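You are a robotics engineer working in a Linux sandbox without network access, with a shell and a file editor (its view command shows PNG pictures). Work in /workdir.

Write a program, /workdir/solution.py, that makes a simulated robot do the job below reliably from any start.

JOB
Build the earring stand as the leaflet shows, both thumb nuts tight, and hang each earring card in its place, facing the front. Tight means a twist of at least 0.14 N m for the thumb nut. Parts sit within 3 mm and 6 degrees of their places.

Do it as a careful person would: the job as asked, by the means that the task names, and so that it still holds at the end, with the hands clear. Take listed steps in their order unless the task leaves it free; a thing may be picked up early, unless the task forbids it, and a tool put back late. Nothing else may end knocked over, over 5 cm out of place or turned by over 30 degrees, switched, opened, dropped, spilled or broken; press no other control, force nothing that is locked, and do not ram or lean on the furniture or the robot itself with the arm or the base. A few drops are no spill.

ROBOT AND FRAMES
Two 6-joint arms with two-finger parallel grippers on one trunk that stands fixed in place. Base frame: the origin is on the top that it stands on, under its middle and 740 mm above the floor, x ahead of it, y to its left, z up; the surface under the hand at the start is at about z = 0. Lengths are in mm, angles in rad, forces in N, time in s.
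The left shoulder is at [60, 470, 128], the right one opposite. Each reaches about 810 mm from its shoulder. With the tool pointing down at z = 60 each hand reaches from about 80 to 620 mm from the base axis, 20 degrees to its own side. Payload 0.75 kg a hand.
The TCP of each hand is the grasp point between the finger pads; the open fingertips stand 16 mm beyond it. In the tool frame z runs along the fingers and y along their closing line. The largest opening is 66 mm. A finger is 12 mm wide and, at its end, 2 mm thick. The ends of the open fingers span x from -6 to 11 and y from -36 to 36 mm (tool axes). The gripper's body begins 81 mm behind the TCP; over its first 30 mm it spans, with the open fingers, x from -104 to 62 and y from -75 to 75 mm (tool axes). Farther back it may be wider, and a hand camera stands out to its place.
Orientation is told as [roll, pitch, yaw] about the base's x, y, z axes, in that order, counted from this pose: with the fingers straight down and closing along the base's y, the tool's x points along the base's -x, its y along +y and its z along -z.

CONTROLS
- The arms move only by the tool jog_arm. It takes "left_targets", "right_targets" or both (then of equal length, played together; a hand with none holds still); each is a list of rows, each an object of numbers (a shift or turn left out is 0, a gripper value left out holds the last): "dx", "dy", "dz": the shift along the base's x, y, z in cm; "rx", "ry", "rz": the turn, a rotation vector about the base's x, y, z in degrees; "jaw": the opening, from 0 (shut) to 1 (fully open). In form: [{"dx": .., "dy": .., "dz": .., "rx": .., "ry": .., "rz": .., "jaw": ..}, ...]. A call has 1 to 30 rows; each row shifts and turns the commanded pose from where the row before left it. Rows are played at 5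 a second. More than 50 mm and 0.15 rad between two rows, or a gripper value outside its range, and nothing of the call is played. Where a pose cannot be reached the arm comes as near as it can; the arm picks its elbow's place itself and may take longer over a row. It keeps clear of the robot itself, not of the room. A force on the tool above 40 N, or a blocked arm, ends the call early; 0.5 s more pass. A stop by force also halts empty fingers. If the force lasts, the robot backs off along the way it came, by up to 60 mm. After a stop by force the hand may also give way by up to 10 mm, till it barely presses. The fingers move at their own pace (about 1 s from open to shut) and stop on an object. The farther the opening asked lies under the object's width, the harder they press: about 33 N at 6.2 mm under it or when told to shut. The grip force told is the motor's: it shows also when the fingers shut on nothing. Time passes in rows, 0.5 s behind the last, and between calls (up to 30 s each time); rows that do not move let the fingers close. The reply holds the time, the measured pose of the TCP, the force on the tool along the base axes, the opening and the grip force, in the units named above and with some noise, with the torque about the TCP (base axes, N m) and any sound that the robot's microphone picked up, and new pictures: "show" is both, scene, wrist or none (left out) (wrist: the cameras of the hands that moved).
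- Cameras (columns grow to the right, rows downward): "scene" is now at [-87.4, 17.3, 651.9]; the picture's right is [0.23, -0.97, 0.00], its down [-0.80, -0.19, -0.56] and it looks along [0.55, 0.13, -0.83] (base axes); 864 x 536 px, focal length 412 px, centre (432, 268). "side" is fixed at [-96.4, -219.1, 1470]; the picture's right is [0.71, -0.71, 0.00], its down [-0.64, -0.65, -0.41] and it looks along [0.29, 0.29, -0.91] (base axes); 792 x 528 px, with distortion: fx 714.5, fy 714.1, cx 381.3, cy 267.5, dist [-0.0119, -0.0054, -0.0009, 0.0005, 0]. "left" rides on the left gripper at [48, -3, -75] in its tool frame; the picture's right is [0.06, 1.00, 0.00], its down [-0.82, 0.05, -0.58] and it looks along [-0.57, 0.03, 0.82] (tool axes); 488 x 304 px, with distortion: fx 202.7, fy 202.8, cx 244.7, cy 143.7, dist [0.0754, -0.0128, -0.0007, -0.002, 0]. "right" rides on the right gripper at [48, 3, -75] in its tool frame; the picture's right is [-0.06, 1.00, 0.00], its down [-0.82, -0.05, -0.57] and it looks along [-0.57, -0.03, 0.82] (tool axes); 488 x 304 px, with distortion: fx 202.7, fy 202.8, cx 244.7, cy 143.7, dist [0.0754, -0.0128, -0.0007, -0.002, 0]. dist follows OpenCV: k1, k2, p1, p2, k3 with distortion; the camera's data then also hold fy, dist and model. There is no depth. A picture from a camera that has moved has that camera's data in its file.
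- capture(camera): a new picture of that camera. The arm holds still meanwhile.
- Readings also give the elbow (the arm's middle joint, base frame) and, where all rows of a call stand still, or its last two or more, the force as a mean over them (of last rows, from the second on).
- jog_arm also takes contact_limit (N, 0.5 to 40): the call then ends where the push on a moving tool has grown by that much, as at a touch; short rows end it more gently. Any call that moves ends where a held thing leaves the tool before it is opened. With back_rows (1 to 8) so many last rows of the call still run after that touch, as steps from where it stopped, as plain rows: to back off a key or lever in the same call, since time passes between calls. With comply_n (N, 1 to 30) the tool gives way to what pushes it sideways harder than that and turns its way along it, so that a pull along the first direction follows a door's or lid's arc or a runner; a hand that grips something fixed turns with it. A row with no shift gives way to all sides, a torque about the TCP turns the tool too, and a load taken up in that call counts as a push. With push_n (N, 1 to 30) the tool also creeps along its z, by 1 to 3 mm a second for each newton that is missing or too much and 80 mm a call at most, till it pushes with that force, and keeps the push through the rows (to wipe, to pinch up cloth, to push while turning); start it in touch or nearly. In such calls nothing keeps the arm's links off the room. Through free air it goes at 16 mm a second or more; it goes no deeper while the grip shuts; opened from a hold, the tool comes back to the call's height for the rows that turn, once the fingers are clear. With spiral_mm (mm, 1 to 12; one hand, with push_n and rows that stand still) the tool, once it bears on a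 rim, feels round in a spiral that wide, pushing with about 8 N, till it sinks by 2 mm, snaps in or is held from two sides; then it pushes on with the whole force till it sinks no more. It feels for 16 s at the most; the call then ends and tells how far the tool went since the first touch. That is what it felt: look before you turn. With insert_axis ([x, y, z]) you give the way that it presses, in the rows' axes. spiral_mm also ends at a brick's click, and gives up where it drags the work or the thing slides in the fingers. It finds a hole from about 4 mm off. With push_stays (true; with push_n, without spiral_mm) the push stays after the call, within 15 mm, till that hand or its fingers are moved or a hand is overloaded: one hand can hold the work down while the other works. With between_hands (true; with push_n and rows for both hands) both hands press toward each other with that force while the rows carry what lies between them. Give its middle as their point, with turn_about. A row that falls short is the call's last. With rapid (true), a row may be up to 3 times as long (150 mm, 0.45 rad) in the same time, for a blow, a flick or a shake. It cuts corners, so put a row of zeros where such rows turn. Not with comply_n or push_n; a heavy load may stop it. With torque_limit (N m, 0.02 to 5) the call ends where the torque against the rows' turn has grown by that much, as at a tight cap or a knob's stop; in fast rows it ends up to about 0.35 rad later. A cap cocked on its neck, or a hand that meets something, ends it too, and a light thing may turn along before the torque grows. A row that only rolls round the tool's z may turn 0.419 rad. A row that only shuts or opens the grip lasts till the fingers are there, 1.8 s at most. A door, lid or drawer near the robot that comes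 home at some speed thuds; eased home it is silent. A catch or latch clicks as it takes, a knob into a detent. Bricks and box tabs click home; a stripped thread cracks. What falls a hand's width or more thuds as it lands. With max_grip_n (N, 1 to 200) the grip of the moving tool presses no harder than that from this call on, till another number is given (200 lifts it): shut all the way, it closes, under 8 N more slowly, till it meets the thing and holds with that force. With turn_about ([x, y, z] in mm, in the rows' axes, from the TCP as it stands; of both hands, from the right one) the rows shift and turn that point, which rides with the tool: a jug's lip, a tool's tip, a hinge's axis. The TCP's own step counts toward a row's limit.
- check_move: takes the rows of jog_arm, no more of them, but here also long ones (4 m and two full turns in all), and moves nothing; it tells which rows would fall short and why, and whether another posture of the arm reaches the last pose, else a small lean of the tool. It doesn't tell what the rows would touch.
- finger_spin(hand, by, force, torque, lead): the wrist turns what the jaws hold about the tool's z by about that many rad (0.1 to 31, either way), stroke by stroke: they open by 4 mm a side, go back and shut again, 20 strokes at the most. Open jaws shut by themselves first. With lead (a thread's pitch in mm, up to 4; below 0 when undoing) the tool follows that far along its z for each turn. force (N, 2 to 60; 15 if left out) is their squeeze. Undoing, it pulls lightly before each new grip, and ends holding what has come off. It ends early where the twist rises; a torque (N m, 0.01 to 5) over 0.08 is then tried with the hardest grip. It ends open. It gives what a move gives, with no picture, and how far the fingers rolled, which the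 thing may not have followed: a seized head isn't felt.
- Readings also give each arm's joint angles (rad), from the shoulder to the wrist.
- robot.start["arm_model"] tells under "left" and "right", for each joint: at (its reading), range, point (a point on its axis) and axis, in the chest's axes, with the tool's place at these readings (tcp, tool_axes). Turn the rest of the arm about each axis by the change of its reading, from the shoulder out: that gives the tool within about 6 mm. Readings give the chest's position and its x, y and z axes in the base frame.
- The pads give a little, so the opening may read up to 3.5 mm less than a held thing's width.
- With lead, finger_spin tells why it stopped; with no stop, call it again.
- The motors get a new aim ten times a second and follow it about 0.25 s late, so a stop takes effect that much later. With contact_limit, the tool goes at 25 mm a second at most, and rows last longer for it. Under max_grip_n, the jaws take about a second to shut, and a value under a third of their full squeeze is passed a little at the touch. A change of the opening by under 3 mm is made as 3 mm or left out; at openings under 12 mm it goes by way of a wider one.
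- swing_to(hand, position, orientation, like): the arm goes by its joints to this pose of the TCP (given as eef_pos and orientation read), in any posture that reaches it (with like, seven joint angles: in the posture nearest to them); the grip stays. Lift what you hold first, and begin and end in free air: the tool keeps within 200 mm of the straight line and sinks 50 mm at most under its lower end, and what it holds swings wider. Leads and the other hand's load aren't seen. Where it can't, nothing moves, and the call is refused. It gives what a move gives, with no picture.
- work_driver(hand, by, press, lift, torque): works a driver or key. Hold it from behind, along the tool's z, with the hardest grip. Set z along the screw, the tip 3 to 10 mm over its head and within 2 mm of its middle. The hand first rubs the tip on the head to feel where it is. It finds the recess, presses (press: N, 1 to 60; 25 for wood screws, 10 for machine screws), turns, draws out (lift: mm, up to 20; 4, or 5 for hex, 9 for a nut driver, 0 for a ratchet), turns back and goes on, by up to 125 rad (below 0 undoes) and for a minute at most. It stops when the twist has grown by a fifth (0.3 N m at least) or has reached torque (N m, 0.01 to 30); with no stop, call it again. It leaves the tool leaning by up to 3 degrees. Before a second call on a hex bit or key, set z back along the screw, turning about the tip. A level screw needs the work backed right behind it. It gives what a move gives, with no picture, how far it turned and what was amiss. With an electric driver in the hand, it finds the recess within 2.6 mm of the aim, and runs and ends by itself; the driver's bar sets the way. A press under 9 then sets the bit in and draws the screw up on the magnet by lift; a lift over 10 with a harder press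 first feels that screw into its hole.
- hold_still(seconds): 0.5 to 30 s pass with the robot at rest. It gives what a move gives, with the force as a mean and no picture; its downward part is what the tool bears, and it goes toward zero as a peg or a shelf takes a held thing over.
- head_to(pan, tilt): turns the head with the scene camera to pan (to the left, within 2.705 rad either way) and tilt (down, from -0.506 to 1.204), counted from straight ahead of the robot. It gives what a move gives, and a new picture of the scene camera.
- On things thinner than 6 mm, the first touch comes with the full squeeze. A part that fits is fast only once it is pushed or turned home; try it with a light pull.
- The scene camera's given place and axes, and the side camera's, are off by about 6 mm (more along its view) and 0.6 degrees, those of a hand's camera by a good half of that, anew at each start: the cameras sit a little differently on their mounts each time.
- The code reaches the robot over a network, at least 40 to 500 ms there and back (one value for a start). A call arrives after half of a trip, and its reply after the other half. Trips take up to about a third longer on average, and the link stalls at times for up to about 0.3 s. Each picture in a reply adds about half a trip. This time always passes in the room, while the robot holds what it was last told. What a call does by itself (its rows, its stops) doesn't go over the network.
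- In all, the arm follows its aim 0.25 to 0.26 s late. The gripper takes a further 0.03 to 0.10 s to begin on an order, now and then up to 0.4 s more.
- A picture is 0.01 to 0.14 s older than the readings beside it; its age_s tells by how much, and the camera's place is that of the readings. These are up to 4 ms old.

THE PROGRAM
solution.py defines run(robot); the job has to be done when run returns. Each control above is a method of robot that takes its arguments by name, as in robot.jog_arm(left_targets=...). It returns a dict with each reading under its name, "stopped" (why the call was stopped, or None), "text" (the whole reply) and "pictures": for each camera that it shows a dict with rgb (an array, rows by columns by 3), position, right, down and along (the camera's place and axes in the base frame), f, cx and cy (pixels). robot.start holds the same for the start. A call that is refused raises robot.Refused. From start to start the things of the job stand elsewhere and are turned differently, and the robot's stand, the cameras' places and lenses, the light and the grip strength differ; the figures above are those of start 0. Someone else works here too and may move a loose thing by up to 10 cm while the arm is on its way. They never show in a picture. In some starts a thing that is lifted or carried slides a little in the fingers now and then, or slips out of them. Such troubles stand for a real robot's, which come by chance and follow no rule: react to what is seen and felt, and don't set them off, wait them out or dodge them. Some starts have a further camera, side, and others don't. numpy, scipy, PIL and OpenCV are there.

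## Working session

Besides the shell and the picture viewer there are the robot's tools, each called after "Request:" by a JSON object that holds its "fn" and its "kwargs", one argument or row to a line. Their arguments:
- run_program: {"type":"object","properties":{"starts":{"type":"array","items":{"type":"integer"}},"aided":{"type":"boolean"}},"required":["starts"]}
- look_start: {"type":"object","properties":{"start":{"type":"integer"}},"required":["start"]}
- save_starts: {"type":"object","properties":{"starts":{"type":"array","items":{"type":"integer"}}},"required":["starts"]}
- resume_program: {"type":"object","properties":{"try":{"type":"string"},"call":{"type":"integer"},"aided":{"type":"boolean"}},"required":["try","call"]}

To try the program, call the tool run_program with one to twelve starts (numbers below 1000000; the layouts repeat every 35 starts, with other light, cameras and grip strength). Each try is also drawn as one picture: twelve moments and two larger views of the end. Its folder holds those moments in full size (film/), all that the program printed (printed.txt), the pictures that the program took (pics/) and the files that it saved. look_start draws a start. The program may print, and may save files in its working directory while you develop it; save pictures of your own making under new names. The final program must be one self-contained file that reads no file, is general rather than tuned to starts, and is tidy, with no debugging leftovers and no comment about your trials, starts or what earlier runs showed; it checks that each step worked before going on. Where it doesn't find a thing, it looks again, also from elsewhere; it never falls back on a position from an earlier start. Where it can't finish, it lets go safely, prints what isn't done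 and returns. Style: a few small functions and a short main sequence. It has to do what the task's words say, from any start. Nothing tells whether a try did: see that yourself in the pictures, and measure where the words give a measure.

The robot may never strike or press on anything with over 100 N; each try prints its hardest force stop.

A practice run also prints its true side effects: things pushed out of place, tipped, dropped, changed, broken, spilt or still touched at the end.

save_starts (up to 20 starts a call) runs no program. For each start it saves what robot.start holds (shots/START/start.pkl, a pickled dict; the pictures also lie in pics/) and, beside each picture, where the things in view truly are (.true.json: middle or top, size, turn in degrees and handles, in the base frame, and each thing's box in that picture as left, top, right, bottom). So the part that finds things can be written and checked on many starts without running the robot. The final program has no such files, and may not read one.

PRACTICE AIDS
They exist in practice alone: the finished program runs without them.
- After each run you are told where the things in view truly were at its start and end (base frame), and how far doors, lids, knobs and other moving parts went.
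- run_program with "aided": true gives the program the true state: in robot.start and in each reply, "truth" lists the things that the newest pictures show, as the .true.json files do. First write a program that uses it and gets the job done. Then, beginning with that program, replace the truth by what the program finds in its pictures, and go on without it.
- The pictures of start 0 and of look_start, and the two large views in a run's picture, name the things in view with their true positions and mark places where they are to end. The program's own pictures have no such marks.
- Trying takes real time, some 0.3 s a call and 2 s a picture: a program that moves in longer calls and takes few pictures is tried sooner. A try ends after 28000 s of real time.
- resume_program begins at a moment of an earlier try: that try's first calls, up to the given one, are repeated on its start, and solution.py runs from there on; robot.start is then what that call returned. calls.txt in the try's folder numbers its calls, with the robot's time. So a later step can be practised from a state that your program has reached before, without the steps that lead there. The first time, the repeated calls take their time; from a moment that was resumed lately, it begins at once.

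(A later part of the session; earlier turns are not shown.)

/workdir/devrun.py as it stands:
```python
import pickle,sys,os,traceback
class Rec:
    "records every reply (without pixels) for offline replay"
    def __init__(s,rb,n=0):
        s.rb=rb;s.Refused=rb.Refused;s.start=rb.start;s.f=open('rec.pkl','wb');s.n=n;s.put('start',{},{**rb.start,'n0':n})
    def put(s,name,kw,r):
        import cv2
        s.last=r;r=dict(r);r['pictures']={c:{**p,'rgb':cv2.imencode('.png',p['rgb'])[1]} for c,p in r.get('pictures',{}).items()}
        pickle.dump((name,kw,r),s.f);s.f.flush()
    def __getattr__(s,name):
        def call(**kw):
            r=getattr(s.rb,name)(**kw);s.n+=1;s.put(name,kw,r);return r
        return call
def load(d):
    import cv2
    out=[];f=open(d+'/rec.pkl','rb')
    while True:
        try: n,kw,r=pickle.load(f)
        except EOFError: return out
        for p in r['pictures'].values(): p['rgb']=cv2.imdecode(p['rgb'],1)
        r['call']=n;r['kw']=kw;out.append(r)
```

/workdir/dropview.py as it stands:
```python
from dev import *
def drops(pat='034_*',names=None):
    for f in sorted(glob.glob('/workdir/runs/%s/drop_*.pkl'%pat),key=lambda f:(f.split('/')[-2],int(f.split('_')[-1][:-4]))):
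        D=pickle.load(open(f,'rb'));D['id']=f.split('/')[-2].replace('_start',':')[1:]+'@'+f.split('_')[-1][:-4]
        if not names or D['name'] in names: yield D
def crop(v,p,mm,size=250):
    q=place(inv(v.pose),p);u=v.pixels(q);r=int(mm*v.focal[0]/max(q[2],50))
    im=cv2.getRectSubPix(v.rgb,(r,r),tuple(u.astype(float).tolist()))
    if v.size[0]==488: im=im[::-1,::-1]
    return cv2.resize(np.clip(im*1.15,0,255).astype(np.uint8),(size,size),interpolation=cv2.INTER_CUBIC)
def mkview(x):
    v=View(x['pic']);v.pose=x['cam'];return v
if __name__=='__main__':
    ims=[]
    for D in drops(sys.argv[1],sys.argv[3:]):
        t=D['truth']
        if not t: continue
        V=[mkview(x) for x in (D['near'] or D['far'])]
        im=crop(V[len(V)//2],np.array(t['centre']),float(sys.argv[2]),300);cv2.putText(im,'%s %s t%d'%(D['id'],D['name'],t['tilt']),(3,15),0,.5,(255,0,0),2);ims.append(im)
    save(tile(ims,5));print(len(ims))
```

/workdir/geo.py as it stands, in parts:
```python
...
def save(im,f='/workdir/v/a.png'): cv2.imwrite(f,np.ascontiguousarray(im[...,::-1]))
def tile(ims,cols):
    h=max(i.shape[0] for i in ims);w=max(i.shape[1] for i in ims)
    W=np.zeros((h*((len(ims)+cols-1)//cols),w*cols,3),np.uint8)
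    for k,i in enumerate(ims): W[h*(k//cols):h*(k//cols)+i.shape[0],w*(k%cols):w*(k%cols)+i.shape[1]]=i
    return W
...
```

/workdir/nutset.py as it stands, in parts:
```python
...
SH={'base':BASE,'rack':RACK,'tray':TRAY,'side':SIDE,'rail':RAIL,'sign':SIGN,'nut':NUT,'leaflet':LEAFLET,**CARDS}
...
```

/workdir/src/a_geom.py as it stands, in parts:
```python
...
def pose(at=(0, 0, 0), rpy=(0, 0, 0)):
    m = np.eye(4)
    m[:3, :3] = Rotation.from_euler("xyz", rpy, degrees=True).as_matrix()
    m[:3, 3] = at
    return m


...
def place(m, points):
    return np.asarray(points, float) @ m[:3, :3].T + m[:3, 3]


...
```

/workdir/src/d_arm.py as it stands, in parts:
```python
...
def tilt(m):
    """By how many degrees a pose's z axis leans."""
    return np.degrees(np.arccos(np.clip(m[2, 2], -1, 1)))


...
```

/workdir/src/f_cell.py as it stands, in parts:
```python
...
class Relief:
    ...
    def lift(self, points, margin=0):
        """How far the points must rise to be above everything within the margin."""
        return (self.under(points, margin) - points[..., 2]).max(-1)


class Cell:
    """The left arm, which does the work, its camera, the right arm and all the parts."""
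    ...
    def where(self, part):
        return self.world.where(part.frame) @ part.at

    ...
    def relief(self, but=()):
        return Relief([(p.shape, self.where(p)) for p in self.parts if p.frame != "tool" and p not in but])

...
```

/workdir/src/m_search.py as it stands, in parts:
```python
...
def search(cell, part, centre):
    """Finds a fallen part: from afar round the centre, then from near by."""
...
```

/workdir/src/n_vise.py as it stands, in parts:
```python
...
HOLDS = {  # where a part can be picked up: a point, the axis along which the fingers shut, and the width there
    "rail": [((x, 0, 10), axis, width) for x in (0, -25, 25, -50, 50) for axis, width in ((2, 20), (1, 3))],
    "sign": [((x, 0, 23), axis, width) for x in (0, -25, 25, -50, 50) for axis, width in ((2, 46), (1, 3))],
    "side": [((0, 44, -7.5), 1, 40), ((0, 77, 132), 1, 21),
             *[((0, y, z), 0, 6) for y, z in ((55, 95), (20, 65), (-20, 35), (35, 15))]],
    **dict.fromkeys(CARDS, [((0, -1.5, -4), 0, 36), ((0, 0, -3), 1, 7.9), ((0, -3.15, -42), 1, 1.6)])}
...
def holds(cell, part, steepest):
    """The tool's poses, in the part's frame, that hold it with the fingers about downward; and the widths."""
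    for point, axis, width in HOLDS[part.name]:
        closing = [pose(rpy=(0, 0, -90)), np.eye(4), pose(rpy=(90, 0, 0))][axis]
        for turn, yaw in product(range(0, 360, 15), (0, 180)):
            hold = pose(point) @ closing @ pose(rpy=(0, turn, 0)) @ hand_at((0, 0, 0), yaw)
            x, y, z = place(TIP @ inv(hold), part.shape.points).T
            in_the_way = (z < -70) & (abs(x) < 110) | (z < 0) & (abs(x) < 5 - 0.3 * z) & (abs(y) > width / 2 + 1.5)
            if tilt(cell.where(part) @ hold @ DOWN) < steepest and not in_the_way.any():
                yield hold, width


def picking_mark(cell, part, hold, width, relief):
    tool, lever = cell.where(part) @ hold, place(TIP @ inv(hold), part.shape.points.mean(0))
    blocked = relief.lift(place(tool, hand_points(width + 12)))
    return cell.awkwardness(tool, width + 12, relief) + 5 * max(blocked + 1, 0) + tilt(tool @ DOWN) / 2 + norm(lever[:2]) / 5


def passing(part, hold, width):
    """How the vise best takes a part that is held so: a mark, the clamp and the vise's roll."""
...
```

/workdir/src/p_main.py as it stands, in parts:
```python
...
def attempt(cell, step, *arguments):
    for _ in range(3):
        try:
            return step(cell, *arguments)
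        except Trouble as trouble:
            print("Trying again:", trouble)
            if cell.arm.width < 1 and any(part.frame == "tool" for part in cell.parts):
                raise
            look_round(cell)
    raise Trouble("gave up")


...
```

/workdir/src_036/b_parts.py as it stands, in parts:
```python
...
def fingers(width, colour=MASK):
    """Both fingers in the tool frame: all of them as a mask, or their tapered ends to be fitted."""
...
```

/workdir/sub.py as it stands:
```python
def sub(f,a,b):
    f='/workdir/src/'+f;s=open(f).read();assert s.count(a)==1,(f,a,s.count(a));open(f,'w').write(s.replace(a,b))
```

View /workdir/v/a.png

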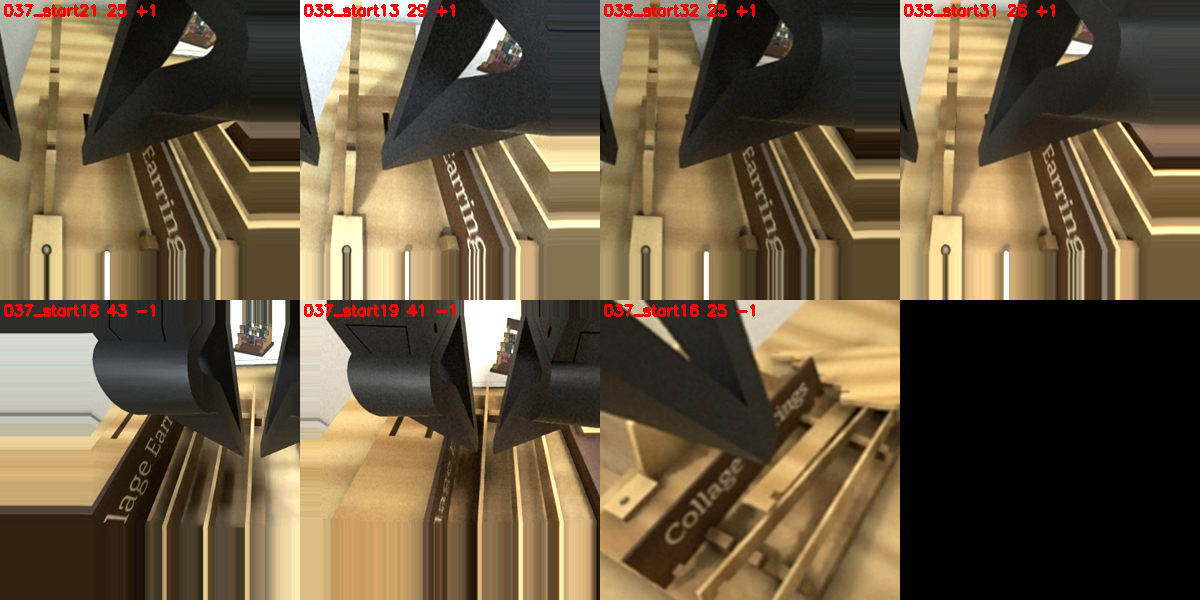

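```bash
cd /workdir; export OMP_NUM_THREADS=1 OPENBLAS_NUM_THREADS=1; python3 - <<'E'
from sub import sub
sub('n_vise.py',"(abs(y) > width / 2 + 1.5)","(abs(abs(y) - width / 2 - 16.5) < 15)")
sub('n_vise.py',"for x in (0, -25, 25, -50, 50) for axis, width in ((2, 20), (1, 3))]","for x in range(-75, 76, 15) for axis, width in ((2, 20), (1, 3))]")
sub('n_vise.py',"for x in (0, -25, 25, -50, 50) for axis, width in ((2, 46), (1, 3))]","for x in range(-75, 76, 15) for axis, width in ((2, 46), (1, 3))]")
E
cat > mock.py <<'E'
from dropview import *
from nutset import SH
class R0: start=pickle.load(open('/workdir/shots/0/start.pkl','rb'))
def mock(parts):
    c=Cell(R0);
    for k,f,m in parts:
        if k in SH: c.add(k,SH[k],'table',m)
    return c
E
cat > t41.py <<'E'
from mock import *
G=pickle.load(open('gt.pkl','rb'))
for D in sorted(drops('03[24]_*'),key=lambda D:D['name']):
    if D['id'] not in G or not D['far']: continue
    c=mock(D['far'][-1]['parts']);p=c.add(D['name'],SH[D['name']],'table',G[D['id']][1]);t=D['truth']
    if t['tilt']<12: print(D['id'],D['name'],'upright',t['centre'],'dist %.0f'%norm(np.array(t['centre'][:2])-D['start'][:2]));continue
    R=c.relief([p]);W=[(picking_mark(c,p,h,w,R),h,w) for h,w in holds(c,p,50)]
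    if not W: print(D['id'],D['name'],'NO HOLDS');continue
    m,h,w=min(W,key=lambda w:w[0]);T=c.where(p)@h
    print(D['id'],D['name'],'tilt',t['tilt'],'z',t['centre'][2],'dist %.0f'%norm(np.array(t['centre'][:2])-D['start'][:2]),'mark %.0f'%m,w,'lean %.0f'%tilt(T@DOWN),'fing %.0f'%R.lift(place(T,fingers(w+12).points)),'palm %.0f'%R.lift(place(T,PALM.points)),'pass %.0f'%passing(p,h,w)[0])
E
python3 t41.py
```

```text
34:19@161 black tilt 80 z 3.0 dist 113 mark 239 36 lean 41 fing 29 palm 30 pass 74
34:19@206 black tilt 102 z 12.0 dist 217 mark 32 36 lean 23 fing -4 palm -8 pass 0
34:22@224 black tilt 80 z 3.0 dist 144 mark 8 36 lean 5 fing -6 palm -68 pass 0
34:23@159 black tilt 85 z 5.0 dist 130 mark 32 36 lean 16 fing -2 palm -14 pass 0
34:27@164 black upright [124.0, 51.0, 31.0] dist 14
34:27@208 black tilt 80 z 19.0 dist 279 mark 491 36 lean 49 fing 80 palm 76 pass 0
34:27@318 black upright [237.0, 29.0, 31.0] dist 19
34:18@206 cream tilt 80 z 21.0 dist 24 mark 29 36 lean 7 fing -0 palm -45 pass 34
34:19@180 cream tilt 124 z 16.0 dist 167 mark 127 36 lean 26 fing -2 palm 13 pass 77
34:26@198 cream upright [204.0, 30.0, 31.0] dist 13
34:18@330 pink tilt 80 z 3.0 dist 197 mark 19 36 lean 7 fing -1 palm -53 pass 70
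34:22@314 pink tilt 106 z 12.0 dist 65 mark 40 36 lean 5 fing 0 palm -77 pass 11
34:26@240 pink tilt 80 z 19.0 dist 260 mark 28 36 lean 8 fing -0 palm -13 pass 34
34:27@344 pink tilt 80 z 19.0 dist 188 mark 36 36 lean 5 fing -0 palm -3 pass 70
34:17@86 rail upright [264.0, 389.0, 32.0] dist 3
34:17@115 rail upright [266.0, 413.0, 36.0] dist 4
34:17@143 rail tilt 90 z 2.0 dist 105 mark 27 20 lean 6 fing -3 palm -60 pass 0
34:18@73 rail tilt 90 z 2.0 dist 33 mark 112 20 lean 4 fing 14 palm -59 pass 0
34:21@88 rail upright [281.0, 315.0, 10.0] dist 35
34:21@116 rail upright [295.0, 373.0, 32.0] dist 2
34:21@144 rail upright [275.0, 297.0, 10.0] dist 104
34:22@103 rail upright [392.0, 372.0, 32.0] dist 7
34:25@90 rail upright [323.0, 408.0, 32.0] dist 9
34:25@118 rail tilt 63 z 36.0 dist 46 mark 29 20 lean 29 fing -7 palm -27 pass 7
34:25@146 rail tilt 90 z 82.0 dist 84 mark 4 20 lean 4 fing -63 palm -22 pass 23
34:26@107 rail upright [398.0, 356.0, 40.0] dist 44
32:12@29 side tilt 30 z 82.0 dist 45 mark 18 21 lean 1 fing -74 palm -163 pass 0
34:16@71 side tilt 92 z 37.0 dist 227 mark 21 40 lean 8 fing -7 palm -99 pass 0
34:24@70 side tilt 89 z 38.0 dist 195 mark 34 40 lean 29 fing -7 palm -30 pass 0
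34:17@171 sign upright [270.0, 468.0, 45.0] dist 1
34:18@141 sign tilt 90 z 32.0 dist 33 mark 0 46 lean 1 fing -15 palm -77 pass 0
34:21@172 sign tilt 90 z 18.0 dist 236 mark 27 46 lean 0 fing -2 palm -8 pass 0
34:22@155 sign tilt 74 z 43.0 dist 52 mark 9 46 lean 19 fing -17 palm -86 pass 0
34:25@174 sign tilt 76 z 36.0 dist 35 mark 7 46 lean 13 fing -12 palm -74 pass 0
34:26@135 sign upright [382.0, 421.0, 45.0] dist 14
32:7@296 teal tilt 85 z 5.0 dist 565 mark 14 36 lean 5 fing -4 palm -74 pass 29
34:18@255 teal tilt 180 z 41.0 dist 376 mark 1 1.6 lean 2 fing -43 palm -42 pass 5
34:19@225 teal upright [125.0, -94.0, 31.0] dist 8
34:19@267 teal tilt 85 z 5.0 dist 113 mark 14 36 lean 10 fing -5 palm -69 pass 7
34:22@253 teal upright [256.0, -18.0, 31.0] dist 6
34:26@172 teal tilt 85 z 23.0 dist 98 mark 199 36 lean 5 fing 32 palm -55 pass 43
34:27@228 teal tilt 80 z 21.0 dist 22 mark 29 36 lean 8 fing -0 palm -45 pass 71
```

```bash
cd /workdir
grep -H "TRUE base" runs/0[23]*/log.txt | sed 's/runs.//; s/.log.txt//' | tr '\n' ';' | cut -c1-1500; echo; grep -h "Trying again\|TROUBLE" runs/03[1-6]*/log.txt | sed 's/^[0-9]* //; s/TROUBLE [0-9]* //; s/Trying again: //; s/row [0-9]*//' | cut -c1-90 | sort | uniq -c | sort -rn | head -20
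python3 - <<'E'
import glob,re,numpy as np,collections
S=collections.defaultdict(list)
for f in glob.glob('/workdir/runs/03[1-5]*/log.txt'):
    for l in open(f):
        m=re.search(r'locate (\w+) (\w+) \w+ ([\d.]+)/',l)
        if m: S['lo',m[1] if m[1] in('side','rail','sign','nut') else 'card',m[2]].append(float(m[3]))
        m=re.search(r'observe (\w+) ([\d.]+)',l)
        if m: S['ob',m[1],''].append(float(m[2]))
for k in sorted(S): print(k,len(S[k]),np.percentile(S[k],[0,2,5,10,25,50]).round(2))
E
```

```text
026_start2:172 TRUE base moved [  1.   1. 360.];026_start2:204 TRUE base moved [   0.    0. -360.];026_start2:205 TRUE base moved [  0.   0. 360.];027_start12:402 TRUE base moved [16.  3. -6.];027_start12:404 TRUE base moved [19.  6. -7.];027_start4:513 TRUE base moved [ 0.  6. -2.];027_start4:519 TRUE base moved [ 3.  1. -1.];027_start9:124 TRUE base moved [-5. -2. -1.];032_start6:42 TRUE base moved [-9. -8. -4.];034_start23:179 TRUE base moved [15. 13.  0.];035_start31:429 TRUE base moved [5. 6. 4.];035_start31:440 TRUE base moved [ 3.  1. -1.];035_start32:432 TRUE base moved [4. 3. 2.];035_start32:433 TRUE base moved [4. 4. 3.];035_start33:112 TRUE base moved [-1.  3. -1.];037_start16:59 TRUE base moved [  0. -10.  -1.];

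     58 injected drop
     20 the tray is not where it was
     13 the teal card does not go onto its rail
     11 a move was cut short: stopped in  (left hand): the held thing left the tool; the commanded
      8 the pink card does not go onto its rail
      6 TROUBLE fit_bar the rail is not between the fingers
      5 the teal is not between the fingers
      5 the hand is blocked
      3 the pink is not between the fingers
      3 the cream card does not go onto its rail
      3 the black is not between the fingers
      2 the stand is not where it was
      2 the pink card is not on its rail
      2 the black card is not on its rail
      2 the black card does not go onto its rail
      2 TROUBLE fit_nut a nut is not where it was
      2 TROUBLE fit_card a move was cut short: stopped in  (left hand): the held thing left the to
      2 TROUBLE fetch_tray the tray is not where it was
      1 the rail does not go into its notches
      1 the cream card is not on its rail
('lo', 'card', 'stand') 403 [0.   0.2  0.38 0.46 0.61 0.7 ]
('lo', 'card', 'table') 8 [0. 0. 0. 0. 0. 0.]
('lo', 'card', 'tool') 388 [0.   0.   0.2  0.34 0.46 0.62]
('lo', 'card', 'tray') 284 [0.   0.   0.39 0.47 0.59 0.67]
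('lo', 'nut', 'stand') 237 [0.45 0.53 0.57 0.61 0.65 0.7 ]
('lo', 'nut', 'table') 120 [0.   0.11 0.55 0.57 0.63 0.68]
('lo', 'nut', 'tool') 39 [0.59 0.61 0.64 0.66 0.76 0.91]
('lo', 'rail', 'rack') 113 [0.6  0.63 0.68 0.7  0.77 0.86]
('lo', 'rail', 'stand') 98 [0.66 0.69 0.71 0.73 0.76 0.8 ]
('lo', 'side', 'rack') 84 [0.44 0.46 0.53 0.55 0.62 0.65]
('lo', 'side', 'tool') 107 [0.35 0.37 0.39 0.51 0.63 0.7 ]
('lo', 'sign', 'rack') 36 [0.43 0.45 0.46 0.58 0.77 0.82]
('lo', 'sign', 'stand') 32 [0.54 0.6  0.65 0.65 0.81 0.85]
('ob', 'rack', '') 884 [0.   0.   0.   0.   0.56 0.72]
('ob', 'stand', '') 2729 [0.   0.12 0.45 0.5  0.57 0.66]
('ob', 'tool', '') 202 [0.81 0.86 0.87 0.89 0.91 0.94]
('ob', 'tray', '') 1264 [0.   0.   0.   0.04 0.47 0.56]
```

```bash
cd /workdir; export OMP_NUM_THREADS=1 OPENBLAS_NUM_THREADS=1; cat t32.py; cat > t42.py <<'E'
from mock import *
F=pickle.load(open('found_far.pkl','rb'));ims=[]
for D in drops('03[24]_*',['nut']):
    if D['id'] not in F or F[D['id']][0] is None: continue
    m=F[D['id']][0][0];p=place(m,(0,0,8));V=sorted([mkview(x) for x in D['far']],key=lambda v:norm(v.pose[:3,3]-p))
    im=np.hstack([crop(v,p,44,120) for v in V[:2]]);cv2.putText(im,'%s t%d z%d'%(D['id'][3:],tilt(m),p[2]),(3,12),0,.45,(255,0,0),1);ims.append(im)
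save(tile(ims,5))
E
python3 t42.py
```

```text
from dropview import *
F=pickle.load(open('found.pkl','rb'));ims=[]
for D in drops('03[24]_*',['nut']):
    if D['id'] not in F or F[D['id']][0] is None: continue
    p=place(F[D['id']][0][0],(0,0,8))
    V=sorted([mkview(x) for x in D['far']],key=lambda v:place(inv(v.pose),p)[2])
    for v in V[:2]:
        im=crop(v,p,60,150);cv2.putText(im,D['id'],(3,15),0,.45,(255,0,0),1);ims.append(im)
save(tile(ims,8));print(len(ims))
```

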